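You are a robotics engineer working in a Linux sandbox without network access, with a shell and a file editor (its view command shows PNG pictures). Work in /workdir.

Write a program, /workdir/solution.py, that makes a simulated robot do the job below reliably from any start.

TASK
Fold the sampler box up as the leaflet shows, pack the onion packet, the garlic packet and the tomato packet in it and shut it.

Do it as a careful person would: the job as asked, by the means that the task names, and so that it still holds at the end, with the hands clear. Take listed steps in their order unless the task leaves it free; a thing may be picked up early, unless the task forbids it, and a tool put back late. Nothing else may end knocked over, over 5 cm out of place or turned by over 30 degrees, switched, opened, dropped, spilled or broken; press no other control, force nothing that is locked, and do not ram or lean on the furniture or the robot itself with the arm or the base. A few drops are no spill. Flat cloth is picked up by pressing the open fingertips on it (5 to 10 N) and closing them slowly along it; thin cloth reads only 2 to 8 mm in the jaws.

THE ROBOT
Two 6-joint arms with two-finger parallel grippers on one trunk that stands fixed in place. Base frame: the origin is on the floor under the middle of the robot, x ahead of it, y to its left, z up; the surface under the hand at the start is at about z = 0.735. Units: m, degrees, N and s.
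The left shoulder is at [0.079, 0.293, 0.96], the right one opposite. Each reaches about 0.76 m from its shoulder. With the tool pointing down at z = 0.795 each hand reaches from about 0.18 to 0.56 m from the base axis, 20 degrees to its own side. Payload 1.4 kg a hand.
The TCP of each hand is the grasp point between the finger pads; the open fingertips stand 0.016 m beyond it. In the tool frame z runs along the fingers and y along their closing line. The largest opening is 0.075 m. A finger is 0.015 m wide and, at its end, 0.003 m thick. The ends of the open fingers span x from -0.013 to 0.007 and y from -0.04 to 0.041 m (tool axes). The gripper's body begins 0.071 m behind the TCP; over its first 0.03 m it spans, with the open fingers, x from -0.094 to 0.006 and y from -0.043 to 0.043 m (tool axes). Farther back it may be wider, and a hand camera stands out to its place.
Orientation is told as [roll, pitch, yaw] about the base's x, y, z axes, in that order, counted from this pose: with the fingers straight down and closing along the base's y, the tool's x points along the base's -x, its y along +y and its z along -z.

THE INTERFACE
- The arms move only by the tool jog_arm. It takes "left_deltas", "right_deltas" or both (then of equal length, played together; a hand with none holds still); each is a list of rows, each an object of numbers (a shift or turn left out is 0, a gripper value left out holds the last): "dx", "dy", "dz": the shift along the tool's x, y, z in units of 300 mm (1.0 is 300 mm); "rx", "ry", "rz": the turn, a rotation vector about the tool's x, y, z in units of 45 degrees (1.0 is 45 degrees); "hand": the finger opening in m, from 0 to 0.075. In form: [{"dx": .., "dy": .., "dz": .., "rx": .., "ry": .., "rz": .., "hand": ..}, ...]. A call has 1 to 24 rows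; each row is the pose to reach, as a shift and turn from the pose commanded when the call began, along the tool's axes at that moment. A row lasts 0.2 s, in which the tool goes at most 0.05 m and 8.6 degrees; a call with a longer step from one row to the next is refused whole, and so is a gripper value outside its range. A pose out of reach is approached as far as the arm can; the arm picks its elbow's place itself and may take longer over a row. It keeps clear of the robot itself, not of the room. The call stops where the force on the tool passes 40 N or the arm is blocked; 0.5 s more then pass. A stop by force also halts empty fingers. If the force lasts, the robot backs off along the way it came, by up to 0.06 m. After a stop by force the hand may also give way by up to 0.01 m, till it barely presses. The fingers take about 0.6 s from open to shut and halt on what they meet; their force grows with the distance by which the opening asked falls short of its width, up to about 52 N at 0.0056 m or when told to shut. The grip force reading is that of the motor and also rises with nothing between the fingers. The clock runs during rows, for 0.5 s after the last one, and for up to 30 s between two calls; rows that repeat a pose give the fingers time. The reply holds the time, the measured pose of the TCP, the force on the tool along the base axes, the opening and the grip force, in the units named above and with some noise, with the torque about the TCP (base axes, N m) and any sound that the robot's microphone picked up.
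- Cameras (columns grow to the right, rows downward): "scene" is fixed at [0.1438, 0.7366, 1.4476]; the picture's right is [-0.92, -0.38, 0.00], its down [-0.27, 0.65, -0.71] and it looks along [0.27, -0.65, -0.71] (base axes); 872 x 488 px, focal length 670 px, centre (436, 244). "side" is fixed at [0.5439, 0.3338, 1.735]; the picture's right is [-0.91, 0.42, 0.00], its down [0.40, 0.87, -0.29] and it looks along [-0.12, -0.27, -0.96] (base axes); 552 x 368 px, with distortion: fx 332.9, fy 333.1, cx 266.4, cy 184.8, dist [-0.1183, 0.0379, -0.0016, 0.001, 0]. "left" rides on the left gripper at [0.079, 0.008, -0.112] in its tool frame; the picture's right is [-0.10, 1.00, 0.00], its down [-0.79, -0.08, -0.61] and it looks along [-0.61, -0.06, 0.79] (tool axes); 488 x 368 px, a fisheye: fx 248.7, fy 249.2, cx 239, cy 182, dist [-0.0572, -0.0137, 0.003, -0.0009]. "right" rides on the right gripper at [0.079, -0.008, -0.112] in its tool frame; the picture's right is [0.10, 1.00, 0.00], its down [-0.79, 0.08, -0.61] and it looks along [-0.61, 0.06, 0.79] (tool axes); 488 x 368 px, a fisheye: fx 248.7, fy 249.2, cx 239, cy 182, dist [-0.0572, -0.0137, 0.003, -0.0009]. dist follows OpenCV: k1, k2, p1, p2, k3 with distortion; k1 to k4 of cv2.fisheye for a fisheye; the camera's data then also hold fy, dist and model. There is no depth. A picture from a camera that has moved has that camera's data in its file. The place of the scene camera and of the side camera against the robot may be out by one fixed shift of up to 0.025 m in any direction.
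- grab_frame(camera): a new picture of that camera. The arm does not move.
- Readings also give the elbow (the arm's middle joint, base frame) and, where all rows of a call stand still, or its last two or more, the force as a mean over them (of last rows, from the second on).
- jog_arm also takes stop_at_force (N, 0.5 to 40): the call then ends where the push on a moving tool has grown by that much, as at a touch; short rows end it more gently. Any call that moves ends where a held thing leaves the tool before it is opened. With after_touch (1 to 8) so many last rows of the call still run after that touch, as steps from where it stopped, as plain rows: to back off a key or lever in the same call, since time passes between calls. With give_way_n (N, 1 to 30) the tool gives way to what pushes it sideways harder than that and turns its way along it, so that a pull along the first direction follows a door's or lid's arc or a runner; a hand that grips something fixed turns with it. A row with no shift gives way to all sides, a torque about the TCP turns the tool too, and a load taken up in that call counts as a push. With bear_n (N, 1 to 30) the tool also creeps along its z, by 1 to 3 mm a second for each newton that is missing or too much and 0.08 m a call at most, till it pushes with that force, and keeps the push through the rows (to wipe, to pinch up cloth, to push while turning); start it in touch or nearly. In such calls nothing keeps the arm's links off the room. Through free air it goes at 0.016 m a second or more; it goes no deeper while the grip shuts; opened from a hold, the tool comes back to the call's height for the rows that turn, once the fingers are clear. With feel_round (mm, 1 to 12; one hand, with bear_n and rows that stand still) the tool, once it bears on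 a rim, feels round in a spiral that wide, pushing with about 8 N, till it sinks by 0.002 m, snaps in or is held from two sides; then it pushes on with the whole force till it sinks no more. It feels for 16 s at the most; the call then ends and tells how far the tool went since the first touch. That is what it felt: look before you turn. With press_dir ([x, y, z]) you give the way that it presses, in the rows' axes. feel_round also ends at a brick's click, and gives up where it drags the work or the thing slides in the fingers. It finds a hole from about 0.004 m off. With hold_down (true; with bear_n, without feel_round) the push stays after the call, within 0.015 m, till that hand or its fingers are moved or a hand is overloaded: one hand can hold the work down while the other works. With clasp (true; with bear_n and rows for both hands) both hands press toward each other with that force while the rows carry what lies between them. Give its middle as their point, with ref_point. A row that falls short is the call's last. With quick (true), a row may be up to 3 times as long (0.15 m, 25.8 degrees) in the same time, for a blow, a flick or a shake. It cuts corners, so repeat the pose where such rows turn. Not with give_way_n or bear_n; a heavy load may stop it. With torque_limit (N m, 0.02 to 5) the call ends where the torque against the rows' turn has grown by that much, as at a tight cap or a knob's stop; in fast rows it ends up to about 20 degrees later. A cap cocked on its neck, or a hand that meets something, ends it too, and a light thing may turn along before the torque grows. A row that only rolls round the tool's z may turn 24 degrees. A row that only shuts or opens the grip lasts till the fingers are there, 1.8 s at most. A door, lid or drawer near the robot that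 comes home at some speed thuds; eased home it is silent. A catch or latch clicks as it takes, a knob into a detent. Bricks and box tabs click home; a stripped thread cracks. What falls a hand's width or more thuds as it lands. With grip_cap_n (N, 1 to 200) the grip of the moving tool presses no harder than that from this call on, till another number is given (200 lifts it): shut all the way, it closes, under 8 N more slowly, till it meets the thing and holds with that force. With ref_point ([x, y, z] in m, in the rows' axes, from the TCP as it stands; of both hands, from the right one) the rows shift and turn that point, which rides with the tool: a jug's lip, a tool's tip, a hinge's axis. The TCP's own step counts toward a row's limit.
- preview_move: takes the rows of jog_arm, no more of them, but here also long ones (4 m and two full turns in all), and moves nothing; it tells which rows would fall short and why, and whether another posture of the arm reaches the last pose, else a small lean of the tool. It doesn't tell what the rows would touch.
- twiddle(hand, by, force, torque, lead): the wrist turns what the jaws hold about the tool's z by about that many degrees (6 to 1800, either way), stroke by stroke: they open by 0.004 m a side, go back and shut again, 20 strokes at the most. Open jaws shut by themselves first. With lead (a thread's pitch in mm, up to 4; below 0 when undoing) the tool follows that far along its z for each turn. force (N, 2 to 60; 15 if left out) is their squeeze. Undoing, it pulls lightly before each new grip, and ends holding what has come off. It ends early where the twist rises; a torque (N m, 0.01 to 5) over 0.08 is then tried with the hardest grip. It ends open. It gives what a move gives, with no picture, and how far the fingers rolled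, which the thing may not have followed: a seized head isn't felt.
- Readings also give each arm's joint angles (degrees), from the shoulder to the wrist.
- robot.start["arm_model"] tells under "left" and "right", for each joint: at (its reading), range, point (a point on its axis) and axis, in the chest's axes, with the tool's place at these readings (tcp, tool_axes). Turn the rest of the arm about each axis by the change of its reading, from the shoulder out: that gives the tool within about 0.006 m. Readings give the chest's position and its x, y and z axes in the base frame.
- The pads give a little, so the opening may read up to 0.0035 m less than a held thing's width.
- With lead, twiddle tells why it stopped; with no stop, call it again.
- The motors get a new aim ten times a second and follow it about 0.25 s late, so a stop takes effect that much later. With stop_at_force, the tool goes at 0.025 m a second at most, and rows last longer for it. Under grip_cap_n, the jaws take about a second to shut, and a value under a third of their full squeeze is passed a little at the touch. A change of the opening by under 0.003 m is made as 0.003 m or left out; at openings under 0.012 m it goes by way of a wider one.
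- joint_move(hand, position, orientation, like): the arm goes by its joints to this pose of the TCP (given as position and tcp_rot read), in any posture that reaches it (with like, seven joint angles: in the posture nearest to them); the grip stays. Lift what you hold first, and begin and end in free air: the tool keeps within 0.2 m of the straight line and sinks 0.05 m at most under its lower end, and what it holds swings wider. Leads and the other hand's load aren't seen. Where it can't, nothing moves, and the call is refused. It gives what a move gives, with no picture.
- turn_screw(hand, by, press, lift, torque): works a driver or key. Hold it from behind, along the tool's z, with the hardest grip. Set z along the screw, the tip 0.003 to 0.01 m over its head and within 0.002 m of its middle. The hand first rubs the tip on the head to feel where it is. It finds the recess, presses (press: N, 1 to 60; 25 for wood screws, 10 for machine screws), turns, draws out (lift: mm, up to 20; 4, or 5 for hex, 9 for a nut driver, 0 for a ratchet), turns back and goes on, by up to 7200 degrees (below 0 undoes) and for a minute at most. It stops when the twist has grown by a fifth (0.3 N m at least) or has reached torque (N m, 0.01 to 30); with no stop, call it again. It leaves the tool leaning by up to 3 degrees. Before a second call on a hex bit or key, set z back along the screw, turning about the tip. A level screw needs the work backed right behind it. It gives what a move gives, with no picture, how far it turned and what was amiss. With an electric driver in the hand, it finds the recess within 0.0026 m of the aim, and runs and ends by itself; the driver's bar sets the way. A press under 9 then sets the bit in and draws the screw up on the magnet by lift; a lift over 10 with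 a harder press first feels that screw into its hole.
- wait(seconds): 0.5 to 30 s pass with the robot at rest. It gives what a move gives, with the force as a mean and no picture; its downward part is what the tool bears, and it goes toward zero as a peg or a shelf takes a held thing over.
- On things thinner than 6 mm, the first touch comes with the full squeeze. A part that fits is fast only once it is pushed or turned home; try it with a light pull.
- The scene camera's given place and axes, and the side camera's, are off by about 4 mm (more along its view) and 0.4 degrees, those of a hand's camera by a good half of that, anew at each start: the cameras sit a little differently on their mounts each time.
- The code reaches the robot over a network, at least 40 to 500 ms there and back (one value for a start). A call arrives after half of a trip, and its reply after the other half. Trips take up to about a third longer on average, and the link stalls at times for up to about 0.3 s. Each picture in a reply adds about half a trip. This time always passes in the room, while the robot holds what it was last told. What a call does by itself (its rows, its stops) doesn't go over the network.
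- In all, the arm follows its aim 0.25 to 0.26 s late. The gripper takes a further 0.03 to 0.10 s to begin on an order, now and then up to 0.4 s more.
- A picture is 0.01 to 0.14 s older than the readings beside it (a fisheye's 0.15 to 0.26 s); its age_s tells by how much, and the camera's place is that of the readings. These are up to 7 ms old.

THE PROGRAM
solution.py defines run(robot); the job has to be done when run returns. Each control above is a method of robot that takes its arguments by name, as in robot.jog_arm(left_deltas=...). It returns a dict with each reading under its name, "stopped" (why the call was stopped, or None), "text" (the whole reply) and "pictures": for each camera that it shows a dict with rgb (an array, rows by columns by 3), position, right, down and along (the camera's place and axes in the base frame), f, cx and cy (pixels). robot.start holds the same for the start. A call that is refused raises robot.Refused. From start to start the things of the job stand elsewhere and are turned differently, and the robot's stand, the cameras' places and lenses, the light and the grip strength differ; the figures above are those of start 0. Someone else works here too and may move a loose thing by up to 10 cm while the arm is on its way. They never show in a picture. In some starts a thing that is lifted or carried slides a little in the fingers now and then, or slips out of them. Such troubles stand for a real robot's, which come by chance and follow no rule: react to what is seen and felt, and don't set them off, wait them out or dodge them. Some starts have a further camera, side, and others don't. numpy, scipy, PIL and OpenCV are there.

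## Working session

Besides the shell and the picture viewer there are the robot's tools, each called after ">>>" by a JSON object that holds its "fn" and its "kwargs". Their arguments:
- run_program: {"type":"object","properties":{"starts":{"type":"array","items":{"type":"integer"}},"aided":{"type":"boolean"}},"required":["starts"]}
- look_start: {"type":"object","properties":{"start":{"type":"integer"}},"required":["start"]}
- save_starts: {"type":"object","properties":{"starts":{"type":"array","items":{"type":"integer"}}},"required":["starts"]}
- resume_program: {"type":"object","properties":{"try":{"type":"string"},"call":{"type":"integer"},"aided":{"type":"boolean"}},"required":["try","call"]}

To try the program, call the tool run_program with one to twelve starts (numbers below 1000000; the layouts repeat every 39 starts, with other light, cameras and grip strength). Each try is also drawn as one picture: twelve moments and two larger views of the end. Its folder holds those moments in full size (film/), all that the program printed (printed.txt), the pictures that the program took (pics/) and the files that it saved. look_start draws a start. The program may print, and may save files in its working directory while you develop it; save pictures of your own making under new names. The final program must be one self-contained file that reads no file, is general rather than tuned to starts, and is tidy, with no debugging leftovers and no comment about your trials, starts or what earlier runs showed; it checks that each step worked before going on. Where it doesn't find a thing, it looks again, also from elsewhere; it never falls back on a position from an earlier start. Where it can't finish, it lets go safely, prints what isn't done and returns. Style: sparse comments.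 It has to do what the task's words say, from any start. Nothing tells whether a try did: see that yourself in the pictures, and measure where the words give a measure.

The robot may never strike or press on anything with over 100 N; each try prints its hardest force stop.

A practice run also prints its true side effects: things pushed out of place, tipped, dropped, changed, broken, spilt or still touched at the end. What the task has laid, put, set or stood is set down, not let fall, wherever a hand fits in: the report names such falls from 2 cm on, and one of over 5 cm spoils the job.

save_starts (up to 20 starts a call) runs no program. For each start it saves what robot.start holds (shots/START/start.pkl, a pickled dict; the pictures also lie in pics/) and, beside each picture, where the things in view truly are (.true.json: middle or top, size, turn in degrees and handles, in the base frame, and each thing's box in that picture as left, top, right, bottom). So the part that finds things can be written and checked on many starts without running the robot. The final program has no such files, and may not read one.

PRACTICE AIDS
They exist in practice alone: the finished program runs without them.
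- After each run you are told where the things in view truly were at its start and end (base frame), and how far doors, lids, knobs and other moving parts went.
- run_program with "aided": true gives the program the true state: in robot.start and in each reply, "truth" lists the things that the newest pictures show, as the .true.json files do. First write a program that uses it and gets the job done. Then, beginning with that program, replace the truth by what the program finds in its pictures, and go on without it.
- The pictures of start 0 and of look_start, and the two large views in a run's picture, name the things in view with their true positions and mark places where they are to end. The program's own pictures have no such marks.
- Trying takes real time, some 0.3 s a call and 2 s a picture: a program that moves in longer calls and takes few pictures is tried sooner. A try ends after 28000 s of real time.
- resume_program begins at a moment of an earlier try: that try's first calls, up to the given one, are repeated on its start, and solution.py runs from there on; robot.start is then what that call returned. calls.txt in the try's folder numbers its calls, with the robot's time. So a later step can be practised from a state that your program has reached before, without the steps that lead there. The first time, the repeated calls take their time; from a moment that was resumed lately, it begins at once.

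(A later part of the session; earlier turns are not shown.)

```bash
cd /workdir/dev; cat d_moves.py
```

```text
# ---------------------------------------------------------------- strokes
# A stroke is a list of Legs. It is laid out for a box at the origin, and begins and ends in free air.

class Leg(list):
    """Ways that are run in one go. `rest`: seconds to stay after them; `finds`: the range in which the opening must
    then lie; `firm`: press harder, by up to that many newtons, until the hand is down."""

    def __init__(self, ways, rest=0, finds=None, firm=0, **options):
        super().__init__(ways)
        self.rest, self.finds, self.firm, self.options = rest, finds, firm, options


def leaning(frame, yaw, out=0, side=0):
    """Tool axes for fingers that point down a frame's z, with the hand leaning toward its y and its x."""
    turn = np.radians(yaw)
    return frame[:3, :3] @ axes([-np.tan(np.radians(side)), -np.tan(np.radians(out)), -1], [np.cos(turn), np.sin(turn), 0])


def tipped(R, point, local=TIP):
    return pose(R, point - R @ local)


def standing(R, point, jaw=0.0):
    """Tool pose with the fingertips over a point and the lowest of them at its height."""
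    T = tipped(R, point)
    return shifted(T, EZ * (point[2] - carry(T, skin(jaw))[..., 2].min(-1))[..., None])


def touching(R, point, direction, jaw=0.0, finger=0):
    """Tool pose at which a fingertip, or both, coming along a direction meet a point."""
    tips = skin(jaw, finger)[skin(jaw, finger)[:, 2] > 0.01] @ R.T
    weights = np.exp((tips @ direction - (tips @ direction).max()) / 0.0005)
    return pose(R, point - weights @ tips / weights.sum())


def fingertip(jaw, finger):
    return TIP + EY * finger * jaw / 2


class Nip:
    """One fingertip stands on the card behind a crease while the other finger draws the panel up toward it."""

    def __init__(self, box, name, R, spot, stand):
        self.box, self.name, self.R, self.stand = box, name, R, stand
        self.C = box.crease(name)
        self.finger, self.foot = -int(np.sign(R[:, 1] @ self.C[:3, 1])), carry(self.C, [spot, -stand, HALF])

    def way(self, jaw, lean, angle, down, inward=0, lift=0, **more):
        jaw = round(min(jaw, 0.075), 4)
        tip = fingertip(jaw, self.finger)
        T = tipped(rot(self.C[:3, 0], lean) @ self.R, self.foot, tip)
        T[2, 3] += self.foot[2] - carry(T, skin(jaw, self.finger))[:, 2].min()
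        force = -down * EZ - inward * self.C[:3, 1]
        return Way(T, jaw, force, self.box.bent({self.name: angle}), tip, torque=self.C[:3, 0] * lift * jaw, **more)

    def stroke(self, lean, lift, legs):
        angle, last, tip = self.box.angles[self.name], legs[-1][-1], fingertip(0.075, self.finger)
        touch = self.way(0.075, lean, angle, 3, 0, 0.4 * lift, speed=0.015)
        opened = Way(tipped(last.T[:3, :3], carry(last.T, last.at), tip), 0.075, -6 * EZ, last.box, tip)
        return [Leg([touch.free(0.014 * EZ)], speed=0.1), Leg([touch, self.way(0.075, lean, angle, 14, 0, 1.5 * lift)], speed=0.08), *legs,
                Leg([opened, touch.but(torque=0, speed=None), touch.free(0.014 * EZ)], speed=0.1, turn=50, squeeze=200)]


def break_crease(box, name, R, spot):
    """A lying panel is caught by its edge, and rises as the hand leans over."""
    depth, long = PANELS[name].depth, name in ('lid flap', 'inner wall')
    nip, ways = Nip(box, name, R, spot, 0.066 - depth), []
    catch = [nip.way(0.066, -2.6, 0, 14, 2, -5, order=0.057), nip.way(0.066, -2.6, 0, 22, 5, -4, order=0.054)]
    for angle, share in ((5, 0.6), (15, 1), (25, 0.8), (35, 0.3), (43, 0.1)):
        x, z = nip.stand + depth * np.cos(np.radians(angle)), depth * np.sin(np.radians(angle)) - 2 * HALF
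        ways.append(nip.way(np.hypot(x, z), np.degrees(np.arctan2(z, x)), angle, 21 - angle / 12, 5, share * (7 if long else 4.5), order=0.054))
    return nip.stroke(-2.3, -3.3, [Leg(catch, squeeze=15 if long else 12, closing=0.015), Leg(ways, turn=18)])


def fold_over(box, name, R, spot, top, lean=0.66):
    """The pad gets behind a raised panel, and the closing jaws lay it over unless its edge would jam on the pad."""
    depth, rest, long = PANELS[name].depth, np.radians(box.angles[name]), name in ('lid flap', 'inner wall')
    first = np.interp(box.angles[name], [35, 80], [-0.04, 0.25])
    stand = min(0.05, (0.069 - depth * np.cos(rest - first)) / np.cos(first))
    last = np.arcsin(min(lean, 0.62 * depth / stand))
    nip, grasp, ways = Nip(box, name, R, spot, stand), depth * np.sin(rest - first) - stand * np.sin(first), []
    for lean in np.linspace(first, last, 5):
        across = np.arcsin(min(0.9, (grasp + stand * np.sin(lean)) / depth))
        jaw = stand * np.cos(lean) + depth * np.cos(across)
        ways.append(nip.way(jaw, np.degrees(lean), np.degrees(lean + across), 18, 2.5, 1, order=jaw - 0.006))
    legs = [Leg(ways, speed=0.05, turn=20, squeeze=11 if long else 8, closing=0.03)]
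    if across > 0.93:
        angle = np.radians(top)
        jaw = (HALF + stand * np.sin(angle) + 0.0035 * np.cos(angle)) / np.sin(angle - last) - 0.001
        final = nip.way(jaw, np.degrees(last), top, 17, 2.5) if stand > 0.8 * depth else ways[-1].but(order=jaw)
        legs.append(Leg([final], rest=3, squeeze=16 if long else 12, closing=0.03))
    return nip.stroke(np.degrees(first), -1.0 * (first < 0), legs)


def nips(stroke, box, name, *more):
    C = box.crease(name)
    return [((side / 40) ** 2 + abs(spot) * 3, stroke(box, name, leaning(C, yaw, 0, side), spot, *more))
            for yaw in (0, 180) for side in (0, -12, 12, -24, 24) for spot in ((0,) if 'wing' in name else (0, -0.025, 0.025))]


def grasp(box, name, point, tilt, flip):
    """Tool pose that has a panel between the pads at a point of the blank, the fingers tilted off the panel's way down."""
    panel = PANELS[name]
    down = -(PANELS[panel.parent] if 'ear' in name else panel).out
    along = rot(EZ, tilt) @ down
    return box.frames[name] @ pose(axes(along, flip * np.cross(EZ, along)), mm(*point, 0))


def leading(ways, jaws, squeeze, back=(), **options):
    """Take a panel at the first Way, lead it through the others and then through `back`, and let go."""
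    def gripping(ways):
        return [way.but(jaw=0.003, order=0) for way in ways]
    first, last = ways[0].free().but(jaw=jaws[0]), [*ways, *back][-1].free().but(jaw=jaws[1])
    return [Leg([first.free(0.04 * EZ)], speed=0.1), Leg([first]), Leg(gripping([first]), 1, (0.001, 0.014), squeeze=squeeze),
            Leg(gripping(ways[1:]), 1 if back else 0, **options), *([Leg(gripping(back))] if back else []),
            Leg([last, last, last.free(0.035 * EZ)], speed=0.1, squeeze=200)]


def twist_ear(box, name, radius, tilts, flip, top):
    side, s, f = PANELS[name].parent, np.sign(PANELS[name].hinge[0]), PANELS[name].out[1]
    ways, states = [], np.linspace((87, box.angles[name], tilts[0]), (87, top, tilts[1]), 9)
    states[0, 0] = max(box.angles[side], 76)
    for lean, angle, tilt in states:
        bent = box.bent({side: lean, name: angle})
        ways.append(Way(grasp(bent, name, (s * 129, f * (65.7 + radius)), s * f * tilt, flip), box=bent))
    ways[0].box = box
    return leading(ways, (0.036, 0.022), 15, [w for w in ways[::-1] if w.box.angles[name] > 0.6 * top - 5])


def push_ear(box, name, R, top):
    """Closed fingers lead an ear round its crease, and back again until it is at rest."""
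    side, s, f = PANELS[name].parent, np.sign(PANELS[name].hinge[0]), PANELS[name].out[1]
    finger = (skin(0) - TIP) @ R.T
    finger = finger[finger[:, 2] < 0.024]
    middle = finger[finger[:, 2] > 0.018].mean(0) * [1, 1, 0]

    def way(angle, off=0.0):
        bent = box.bent({side: np.interp(angle, [0, 60, 120], [max(box.angles[side], 80), 88, 87]), name: angle})
        F = bent.frames[name]
        point, n = carry(F, mm(s * 130, f * 101, -1.5)), unit(-F[:3, 2] * [1, 1, 0])
        point[2] = TABLE + 0.024
        return Way(tipped(R, point - middle + n * (off - ((finger - middle) @ n).min())), box=bent)
    rest = box.angles[name]
    start, end = way(rest, 0.012), way(0.6 * top - 5, 0.008)
    return [Leg([start.free(0.035 * EZ)], speed=0.1), Leg([start]), Leg([way(a) for a in np.linspace(rest, top, 9)], 1, speed=0.05),
            Leg([way(a) for a in np.linspace(top, 0.6 * top - 5, 4)[1:-1]] + [end, end.free(0.035 * EZ)], speed=0.08)]


def lift_front(box, spot, tilt, flip, upright):
    """The raised inner wall is gripped and carried along until the front wall stands."""
    def way(front, slope, push):
        bent = box.bent({'front wall': front, 'wall top': slope - front, 'inner wall': 0})
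        T, F = grasp(bent, 'inner wall', (spot, -155), tilt, flip), bent.frames['front wall']
        return Way(T, force=F[:3, 2] * push, box=bent, at=carry(inv(T) @ F, mm(spot, -116, 0)))
    start = box.angles['front wall']
    ways = [way(front, np.interp(front, [start, start + 20], [max(box.slope('inner wall'), 70), upright]), 5 * (front > start))
            for front in np.linspace(start, 90, 8)]
    return leading(ways, (0.04, 0.035), 25, [way(50, upright - 15, 0)], speed=0.05)


def roll_front(box, spot, side, yaw):
    """One finger pushes the inner wall up, over and down; then the jaws close on both walls."""
    C = box.crease('front wall')
    finger = -int(np.sign(leaning(C, yaw)[:, 1] @ C[:3, 1]))

    def way(front, top, inner, radius, lean, jaw=None, inward=0, down=0, off=0, **more):
        bent = box.bent({'front wall': front, 'wall top': top, 'inner wall': inner})
        point = carry(bent.frames['inner wall'], mm(spot, -123 - radius, -1.5 - off))
        jaw = round(point[1] + 0.0705, 4) if jaw is None else jaw
        R, tip = rot(C[:3, 0], -lean) @ leaning(C, yaw, 0, side), fingertip(jaw, finger)
        return Way(tipped(R, point, tip), jaw, inward * EY - down * EZ, bent, tip, **more)
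    front, top = box.angles['front wall'], box.slope('inner wall') - box.angles['front wall']
    start = way(front, top, 0, 20, 20, 0.05, off=16)
    up = [way(front, top, 0, 20, 20, 0.05), way(62, top + 8, 2, 22, 18, 0.05, 1), way(80, max(top + 12, 50), 5, 24, 14, 0.05, 1.5, 1),
          way(88, 62, 6, 27, 10, 0.05, 1.5, 3), way(89, 75, 9, 29, 7, 0.05, 1.5, 5)]
    over = [way(89, 92, 10, 30, 5, 0.05, 1, 7), way(89, 95, 22, 30, 3, 0.045, 0, 8), way(89, 95, 36, 31, 0, 0.045, -2, 9)]
    down = [way(89, 96, 52, 35, 0, 0.04, -4, 8), way(89, 96, 60, 43, 0, 0.034, -4, 8)]
    shut, clear = way(90, 90, 90, 39, 0, order=0), way(90, 90, 90, 33, 0, 0.03, off=10)
    return [Leg([start.free(0.04 * EZ)], speed=0.1), Leg([start]), Leg(up, speed=0.04), Leg(over, firm=4, speed=0.04),
            Leg(down, firm=4, speed=0.04), Leg([way(90, 96, 60, 43, 0, None, -1, 1, order=0)], 1, speed=0.03, squeeze=12, closing=0.03),
            Leg([shut], 0.5, speed=0.03, squeeze=24), Leg([shut], 1, (0.004, 0.013), squeeze=38),
            Leg([shut.but(force=-14 * EZ), shut], squeeze=12), Leg([clear, clear, clear.free(0.045 * EZ)], speed=0.1, squeeze=200)]


def press(box, R, point, force):
    way = Way(standing(R, point + TABLE * EZ), box=box)
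    return [Leg([way.free(0.015 * EZ)], speed=0.1), Leg([way.but(force=-3 * EZ, speed=0.015)]), Leg([way.but(force=-force * EZ)], 0.5),
            Leg([way, way.free(0.02 * EZ)])]


def lift_lid(box, name, top, tilts, flip):
    """The lid is lifted by a wing, and the back wall with it."""
    s, ways = np.sign(PANELS[name].hinge[0]), []
    for angle, tilt in np.linspace((box.angles['back wall'], tilts[0]), (top, tilts[1]), 10):
        bent = box.bent({'back wall': angle})
        ways.append(Way(grasp(bent, name, (s * 120, 193), s * tilt, flip), force=2 * bent.frames['lid'][:3, 2], box=bent))
    return leading(ways, (0.04, 0.035), 15, [w.free() for w in ways[::-1] if w.box.angles['back wall'] > 0.55 * top - 9])


def behind_lid(box, R, spot, back, lid, push=0.0, off=0.0, jaw=0.0, **more):
    """The foremost finger bears on the lid from behind: on its far edge, and farther down its face as it leans over."""
    bent, finger = box.bent({'back wall': back, 'lid': lid}), -int(np.sign(R[1, 1])) if jaw else 0
    F, P, tip = bent.frames['lid'], skin(jaw, finger) @ R.T, fingertip(jaw, finger)
    if back + lid > 80:
        point = carry(F, mm(spot, np.interp(back + lid, [105, 145], [209, 175]), -1.5) - off * EZ)
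        return Way(touching(R, point, F[:3, 2], jaw, finger), jaw, push * F[:3, 2], bent, tip, **more)
    edge = carry(F, mm(spot, 244, -1.5))
    T = tipped(R, edge, tip)
    T[1:3, 3] = edge[1] + off - P[P[:, 2] < P[:, 2].min() + 0.035, 1].min(), max(edge[2] - 0.035, TABLE + 0.01) - P[:, 2].min()
    return Way(T, jaw, -push * EY, bent, tip, **more)


def push_back(box, R, spot):
    """Closed fingers push the lid on until the back wall stands."""
    back, lid = box.angles['back wall'], box.angles['lid']
    start, end = behind_lid(box, R, spot, back, lid, off=0.012), behind_lid(box, R, spot, 42, 5, off=0.012)
    return [Leg([start.free(0.045 * EZ)], speed=0.1), Leg([start]),
            Leg([behind_lid(box, R, spot, b, l, 2) for b, l in np.linspace((back, lid), (90, 16), 7)], 1.5, speed=0.05),
            Leg([behind_lid(box, R, spot, b, 8) for b in (80, 66, 52)] + [end, end.free(0.045 * EZ)])]


def drag(box, R, point, shifts):
    """The card follows a pressing fingertip by about four fifths of its way."""
    first = Way(standing(R, point + TABLE * EZ), box=box)
    ways = [Way(shifted(first.T, d / 0.8), 0, 4 * unit(shifts[-1]) - 13 * EZ, Box(shifted(box.T, d), box.angles)) for d in shifts[1:]]
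    return [Leg([first.free(0.015 * EZ)], speed=0.1), Leg([first.but(force=-3 * EZ, speed=0.015), first.but(force=-13 * EZ)]),
            Leg(ways, speed=0.05), Leg([ways[-1].free(), ways[-1].free(0.02 * EZ)])]


def taking(yaw, tilt, skew=0, side=0):
    """Tool pose on a packet, in axes at the middle of its underside with x across it."""
    return standing(rot(EZ, skew) @ rot(EY, side) @ rot(EX, tilt) @ leaning(np.eye(4), yaw), mm(0, 0, 10 - 0.6 * abs(side)), 0.052)


def lay_packet(box, grip, yaw, slot):
    """The outer packets go down on the floor; the middle one as far as the fingers can follow it between them."""
    def way(x, z):
        return Way(pose(rot(EZ, yaw), mm(x, 8, 3 + z) + TABLE * EZ) @ grip, 0.052, box=box, order=0)
    entry, depth = 0.85 * slot, -2 if abs(slot) > 30 else 5
    loose = way(slot, depth + 2).but(jaw=0.056, order=None)
    return [Leg([way(entry, 58)], speed=0.08), Leg([way(entry, 25)]), Leg([way(slot, 14), way(slot, depth)], speed=0.03),
            Leg([loose, loose, loose.free(0.048 * EZ)], speed=0.04)]


def shut_lid(box, spot, side, yaw, tuck):
    """One hand lays the lid over, its other finger behind the back wall, and presses it down.
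    The second hand backs the box at first, and then pushes the flap's edge in over the front wall."""
    def way(back, lid, push, aid=None, jaw=0.075, off=0.0):
        R = leaning(np.eye(4), yaw, np.interp(back + lid, [100, 150, 180], [20, 38, 24]), side)
        way = behind_lid(box.bent({'lid flap': 95} if lid > 63 else {}), R, spot, back, lid, push, off, jaw, aid=aid)
        return way.but(force=way.force - 0.6 * aid[2] * EY) if aid else way
    back, lid = box.angles['back wall'], box.angles['lid']
    start, inside, away = way(back, lid, 0, off=0.016), (tuck - 60, 55, 5), (-100, 70, 0)
    over = [way(b, l, 1.5) for b, l in np.linspace((back, lid), (88, max(lid, 2)), 4)] + [way(88, l, 2.5) for l in (12, 24, 36, 46) if l > lid]
    last = way(90, 90, 0, away)
    return [Leg([start.free(0.05 * EZ)], speed=0.1), Leg([start]), Leg(over, speed=0.05), Leg([way(88, 55, 3), way(88, 61, 3)], firm=3, speed=0.04),
            Leg([way(88, 63, 2.5, (-102, 48, 0)), way(88, 67, 2.5, (-98, 62, 0), 0.063)]),
            Leg([way(86, 69, push, aid, 0.063) for push, aid in ((2.5, (-82, 63, 0)), (3, (-71, 58, 2)), (3.5, inside))], 0.5, speed=0.025),
            Leg([way(86, 74, 4, inside, 0.063), way(86, 79, 5, inside, 0.063)], speed=0.02),
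            Leg([way(87, 82, 6, (-66, 57, 0), 0.063), way(87, 86, 6, away)], speed=0.03),
            Leg([way(88, 92, 9, away)], speed=0.03), Leg([way(90, 90, 18, away)], 2),
            Leg([last, last.but(T=shifted(last.T, mm(0, 20, 35)))], speed=0.03)]
```

```bash
cd /workdir/dev; cat e_plan.py
```

```text
# ---------------------------------------------------------------- choosing strokes and places

def other(hand):
    return HANDS[1 - HANDS.index(hand)]


HOLD_AXES = [(0.0, leaning(np.eye(4), yaw)) for yaw in range(0, 360, 45)]
HOLD_AXES += [((lean / 75) ** 2, rot(EZ, way) @ leaning(np.eye(4), yaw, lean))
              for lean in (18, 35) for way in range(0, 360, 45) for yaw in range(0, 360, 45)]


class Holds:
    """Poses at which the second hand may pin the card down with a force, or else stand in the way of the box."""

    def __init__(self, poses, costs, down):
        self.poses, self.costs, self.down = np.array(poses), np.array(costs), down

    def cleared(self, states):
        flat, hand = [n for n in NAMES if all(abs(b.angles.get(m, 0)) < 4 for b in states for m in lineage(n))], balls(0)
        clear = np.min([off_card(box, carry(self.poses, hand[:, :3]), hand[:, 3], flat + ([] if self.down else STANDING)) for box in states], 0)
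        tips = carry(self.poses, TIP)
        keep = (clear > 0.003) & ((np.min([PANELS[n].outside(tips) for n in flat], 0) < -0.008) | (not self.down))
        return Holds(self.poses[keep], (self.costs + np.maximum(1 - clear / 0.02, 0) ** 2 / 3)[keep], self.down)

    def beside(self, hold, way):
        """What the second hand does at a Way of the first: it stays, or stands more upright at the Way's (y, z, push)."""
        if way.aid is None:
            return Way(hold, 0, -self.down * EZ - way.force * [0.4, 0.4, 0])
        y, z, push = way.aid
        return Way(touching(rot(EX, -20) @ hold[:3, :3], mm(1000 * carry(hold, TIP)[0], y, z) + TABLE * EZ, EY), 0, push * EY)


def pins(xs, ys, down):
    R = np.array([R for _, R in HOLD_AXES])
    return Holds(np.concatenate([standing(R, mm(x, y, 3) + TABLE * EZ) for x in xs for y in ys]),
                 [cost for cost, _ in HOLD_AXES] * len(xs) * len(ys), down)


def backstops():
    poses, costs = [], []
    for x, yaw, lean, side in itertools.product((-25, 0, 25), range(0, 360, 45), (6, 14), (-24, -12, 0, 12, 24)):
        R = leaning(np.eye(4), yaw, -lean, side)
        P = carry(touching(R, np.zeros(3), EY), skin(0))
        if P[P[:, 2] < 0.056, 1].max() < 0.009 and P[(P[:, 2] > 0.015) & (P[:, 2] < 0.025), 1].max() > -0.0025:
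            poses.append(touching(rot(EX, 20) @ R, mm(x, -72.5, 36) + TABLE * EZ, EY))
            costs.append((side / 60) ** 2 + abs(x) / 200)
    return Holds(poses, costs, 0)


class Task:
    """Strokes that would each do one step, and the ways in which the other hand may hold the box meanwhile."""

    def __init__(self, touch, strokes, holds=None, hands=HANDS):
        self.name, self.touch, self.hands, self.strokes, costs, keys = touch[0], touch, hands, [], [], []
        for cost, legs in strokes:
            ways = [way for leg in legs for way in leg]
            clear = min(hand_off_card(w.box, w.T, w.jaw, touch=touch) for w in ways[1::2])
            if clear > 0.002:
                self.strokes.append(legs)
                costs.append(cost + 0.6 * max(1 - clear / 0.012, 0) ** 2)
                work = [way for leg in legs[2:-1] for way in leg]
                far = max(work, key=lambda w: gap(ways[1].T, w.T)[1] / 300 + gap(ways[1].T, w.T)[0])
                keys.append([ways[0].free(0.045 * EZ), ways[-1].free(0.035 * EZ), ways[1], work[len(work) // 4],
                             work[len(work) // 2], far, max(work, key=lambda w: np.linalg.norm(w.force))])
        self.costs, self.rated, self.pairs = np.array(costs), {}, {}
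        self.T, self.wrench = (np.array([[getattr(w, k) for w in ways] for ways in keys]) for k in ('T', 'wrench'))
        if keys:
            self.aided = max((w for w in ways if w.aid), key=lambda w: w.aid[0], default=None)
            self.jaw, self.holds = keys[0][2].jaw, holds and holds.cleared([w.box for w in keys[0][2:6]])

    def pair_costs(self, i):
        """What each hold costs beside one stroke, by the distance between the two hands."""
        if i not in self.pairs:
            def spheres(T, jaw):
                return np.concatenate([carry(T, balls(jaw)[:, :3]), np.broadcast_to(balls(jaw)[:, 3:], T.shape[:-2] + (20, 1))], -1)
            between = apart(spheres(self.holds.poses, 0), spheres(self.T[i], self.jaw).reshape(-1, 4))
            self.pairs[i] = np.where(between > 0.02, self.holds.costs + np.maximum(1 - between / 0.06, 0) ** 2, np.inf)
        return self.pairs[i]

    def options(self, crew, place, limit=2.5):
        """For the box at a place: (cost, hand, stroke's number, hold) for the best few strokes, cheapest first."""
        G, found = planar(place), []
        for hand in self.hands if self.strokes else ():
            arm, T = crew.arms[hand], G @ self.T
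            near = np.flatnonzero(posture(arm, T)[1].min(1) > 4)
            if not len(near):
                continue
            wrench = (self.wrench[near].reshape(-1, 3) @ G[:3, :3].T).reshape(len(near), -1, 6)
            costs, spheres = exerting(arm, T[near], wrench, self.jaw)
            costs = costs.max(1) + self.costs[near] + crew.table.hindrance(T[near], spheres[:, :, 0], self.jaw)
            ranks = [k for k in np.argsort(costs)[:6] if costs[k] < limit]
            helper, holds = crew.arms[other(hand)], self.holds
            if not holds:
                parked = limb(helper, crew.parks[helper.name], 0.075)[1]
                found += [(costs[k], hand, near[k], None) for k in ranks if apart(spheres[k], parked).min() > 0.02]
            elif ranks and len(holds.poses):
                H = G @ holds.poses
                spare = np.minimum(posture(helper, H)[1], posture(helper, shifted(H, 0.06 * EZ))[1])
                reach = np.where(spare > 4, np.maximum(1 - spare / 25, 0) ** 2, np.inf)
                for k in ranks:
                    rough = reach + self.pair_costs(near[k])
                    few = np.argsort(rough)[:90:2]
                    few = few[rough[few] + costs[k] < min([limit] + [f[0] + 0.3 for f in found])]
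                    if not len(few):
                        continue
                    effort, pinning = exerting(helper, H[few], np.r_[-1.15 * holds.down * EZ, 0, 0, 0], 0)
                    between = apart(pinning, np.swapaxes(spheres[k], 0, 1).reshape(2, -1, 4)).min(1)
                    between = np.minimum(between, apart(limb(helper, shifted(H[few], 0.06 * EZ), 0)[1], spheres[k, :2, 0].reshape(-1, 4)))
                    if self.aided:
                        more, aiding = exerting(helper, G @ [holds.beside(holds.poses[j], self.aided).T for j in few], np.zeros(6), 0)
                        effort, between = np.maximum(effort, more), np.minimum(between, apart(aiding[:, 0], spheres[k, :, 0].reshape(-1, 4)))
                    total = costs[k] + effort + holds.costs[few] + np.maximum(1 - between / 0.06, 0) ** 2
                    total += crew.table.hindrance(H[few, None], pinning[:, :1], 0) + np.where(between > 0.02, 0, np.inf)
                    found += [(total[j], hand, near[k], holds.poses[few[j]]) for j in np.argsort(total)[:2] if total[j] < limit]
        return sorted(found, key=lambda f: f[0])

    def cost(self, crew, place):
        key = tuple(np.round(place, 3))
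        if key not in self.rated:
            self.rated[key] = min([f[0] for f in self.options(crew, place)], default=9)
        return self.rated[key]


def nip_task(box, name, top):
    box, touch = box.home, [name, PANELS[name].parent]
    if name == 'inner wall':
        box, touch = box.bent({'wall top': 0, name: box.slope(name) - box.angles['front wall']}), touch + ['front wall']
    if box.angles[name] < 4.5:
        return Task(touch, nips(break_crease, box.bent({name: 0}), name))
    milder = nips(fold_over, box, name, 130, 0.42) if 'side' in name and box.angles[name] < 62 else []
    return Task(touch, nips(fold_over, box, name, top) + [(cost + 0.6, legs) for cost, legs in milder])


def ear_task(box, name, top):
    rest, radius, strokes = box.angles[name], 1000 * PANELS[name].depth - 11, []
    if rest < 30:
        for end, a, b, flip in itertools.product((148, 125, 90) if 'back' in name else (125, 90), (-10, 20), (-10, 12, 30), (1, -1)):
            cost = (a / 70) ** 2 + (b / 80) ** 2 + abs(a - b) / 200 + max(125 - end, 0) / 60
            strokes.append((cost, twist_ear(box.home, name, radius, (a, b), flip, end)))
    else:
        strokes = [((lean / 45) ** 2, push_ear(box.home, name, rot(EZ, way) @ leaning(np.eye(4), yaw, lean), top))
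                   for lean, way in [(0, 0)] + [(18, way) for way in range(0, 360, 90)] for yaw in range(0, 360, 45)]
    return Task([name], strokes, pins((-60, 0, 60), (-140, -95, -35, 35, 95, 150, 215), 14))


def lift_task(box):
    strokes = [((tilt / 60) ** 2 + abs(spot) / 300 + (100 - upright) / 80, lift_front(box.home, spot, tilt, flip, upright))
               for spot, tilt, flip, upright in itertools.product((-40, 0, 40), (-25, 0, 25), (1, -1), (85, 100))]
    return Task(['inner wall', 'wall top'], strokes, pins((-45, 0, 45), (-15, 12), 20))


def roll_task(box):
    strokes = [((side / 40) ** 2 + abs(spot) / 300, roll_front(box.home, spot, side, yaw))
               for spot in (-15, 0, 15) for side in (-15, 0, 15) for yaw in (0, 180)]
    return Task([*FRONT, 'floor'], strokes, pins((-60, -30, 0, 30, 60), (15, 40), 18))


def click_task(box):
    return Task(FRONT, [((lean / 40) ** 2 + (side / 40) ** 2 + abs(x) / 300, press(box.home, leaning(np.eye(4), yaw, lean, side), mm(x, -64.5, 50), 25))
                        for x, yaw, lean, side in itertools.product((-30, 0, 30), (90, 270), (0, 15, -15), (0, 15, -15))])


def back_task(box):
    holds = pins((-55, -20, 20, 55), (-15, 10, 35), 16)
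    if box.slope('lid') > 12:
        return Task(['lid', 'lid flap'], [((lean / 50) ** 2 + (side / 40) ** 2 + abs(x) / 300, push_back(box.home, leaning(np.eye(4), yaw, lean, side), x))
                                          for x, yaw, lean, side in itertools.product((-30, 0, 30), (0, 180, 225, 270, 315), (5, 20), (0, 15, -15))], holds)
    strokes = [((75 - top) / 100 + (top + b - a) / 400, lift_lid(box.home, side + ' lid wing', top, (a, top + b), flip))
               for top, side, a, b, flip in itertools.product((75, 54), SIDES, (-25, -5, 15), (-45, -30, -15), (1, -1)) if top + b > a]
    return Task(['left lid wing', 'right lid wing'], strokes, holds)


def pack_tasks(crew, packet, slot):
    """For each good grip on a packet, the task of laying it in the box. A packet taken askew turns to fit the jaws."""
    grips, tasks = [], []
    for (hand, arm), yaw, tilt in itertools.product(crew.arms.items(), (90, 270), (0, 14, -14, 28, -28, 40, -40, 48, -48)):
        skews = np.array(list(itertools.product((0, 12, -12, 24, -24), (0, 8, -8))))
        takes = np.array([taking(yaw, tilt, *skew) for skew in skews])
        T = np.stack([shifted(packet @ takes, z * EZ) for z in (0, 0.08)], 1)
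        costs, spheres = exerting(arm, T, np.zeros(6), 0.075)
        costs = costs.max(1) + (tilt / 50) ** 2 + ((skews / [30, 12]) ** 2).sum(1)
        clear = (spheres[:, 0, 0, 9:19] @ [0, 0, 1, -1]).min(1) > packet[2, 3] + 0.008
        costs[~clear | (hand_off_card(crew.box, T[:, 0], 0.075) < 0) | (crew.table.overhead(spheres[:, 0, 0]) < 0)] = np.inf
        grips.append((costs.min(), hand, yaw, tilt, takes[costs.argmin()]))
    for cost, hand, yaw, tilt, take in sorted(grips, key=lambda grip: grip[0])[:6]:
        if cost < 4:
            strokes = [(min(cost, 1) / 2, lay_packet(crew.box.home, taking(yaw, tilt), turn, slot)) for turn in (0, 180)]
            tasks.append(Task(['floor', 'left side', 'right side'], strokes, hands=[hand]))
            tasks[-1].take = take
    return tasks


def shut_task(box, tuck):
    strokes = [((side / 40) ** 2 + abs(x) / 300, shut_lid(box.home, x, side, yaw, tuck))
               for x, yaw, side in itertools.product((-25, 0, 25), (0, 180), (0, 14, -14, 28, -28))]
    return Task(['lid', 'lid flap', 'back wall'], strokes, backstops())


def handles(box):
    return [side for side in SIDES if box.angles[side + ' side'] > 55]


def slide_task(box, route):
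    """Lead the box along a row of places by a raised side; until there is one, drag it under a fingertip."""
    G, strokes = inv(planar(box.place)), []
    for side in handles(box):
        name = side + ' side'
        boxes = [Box(G @ Box.lying(*place).T, {**box.angles, name: max(86, box.angles[name])}) for place in route]
        for y, tilt, flip in itertools.product((-25, 0, 25), (-25, 0, 25), (1, -1)):
            ways = [Way(grasp(b, name, (SIDES[side] * 129, y), tilt, flip), box=b) for b in boxes]
            strokes.append(((tilt / 70) ** 2 + abs(y) / 300, leading(ways, (0.044, 0.04), 25, speed=0.05, turn=20)))
    if strokes:
        return Task(['left side', 'right side'], strokes)
    shifts = (route - route[0])[::2] * [1, 1, 0] @ G[:3, :3].T
    strokes = [(cost + np.hypot(x, y) / 300, drag(box.home, R, mm(x, y, 3), shifts))
               for x, y in ((0, 0), (-60, 0), (60, 0), (0, -95), (0, 95), (0, 170)) for cost, R in HOLD_AXES[:72:3]]
    return Task(['floor', 'front wall', 'back wall', 'lid'], strokes)


PLACES = np.mgrid[0.31:0.54:0.035, -0.1:0.37:0.045, -180:180:18].reshape(3, -1).T
SHIFTS = np.mgrid[-0.12:0.13:0.03, -0.15:0.16:0.03, 0:1].reshape(3, -1).T


def shift_to(place, targets):
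    step = targets - place
    step[..., 2] = wrap(step[..., 2])
    return step


def route_to(table, box, target):
    """Places along which the box gets to a target without meeting anything, or None."""
    share = np.linspace(0, 1, 9)[:, None]
    least = min(0.018, table.clearance(box, box.place)) - 0.003
    for bow in ((0, 0), (0, 0.04), (-0.03, 0.04), (0.03, 0.04), (0, 0.09), (-0.04, 0.09), (0.04, 0.09), (0, 0.14)):
        route = box.place + share * shift_to(box.place, target) + np.sin(np.pi * share) * [*bow, 0]
        if table.clearance(box, route).min() >= least:
            return route


def stations(crew, tasks):
    """Places for the box at which at least one of the tasks goes well, the best for all of them first."""
    places = PLACES if handles(crew.box) else crew.box.place + SHIFTS
    places = places[crew.table.clearance(crew.box, places) > 0.022]
    step = shift_to(crew.box.place, places)
    effort, found = np.hypot(step[:, 0], step[:, 1]) + (step[:, 2] / 130) ** 2, []
    for i in np.argsort(effort):
        if found and effort[i] > min(found)[0] - 0.45 * len(tasks):
            break
        costs = np.array([task.cost(crew, places[i]) for task in tasks])
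        if costs.min() < 1.8:
            found.append((effort[i] + np.minimum(costs, 1.4).sum() + max(costs.min() - 0.7, 0) * 2, i))
    return [places[i] for _, i in sorted(found)]
```

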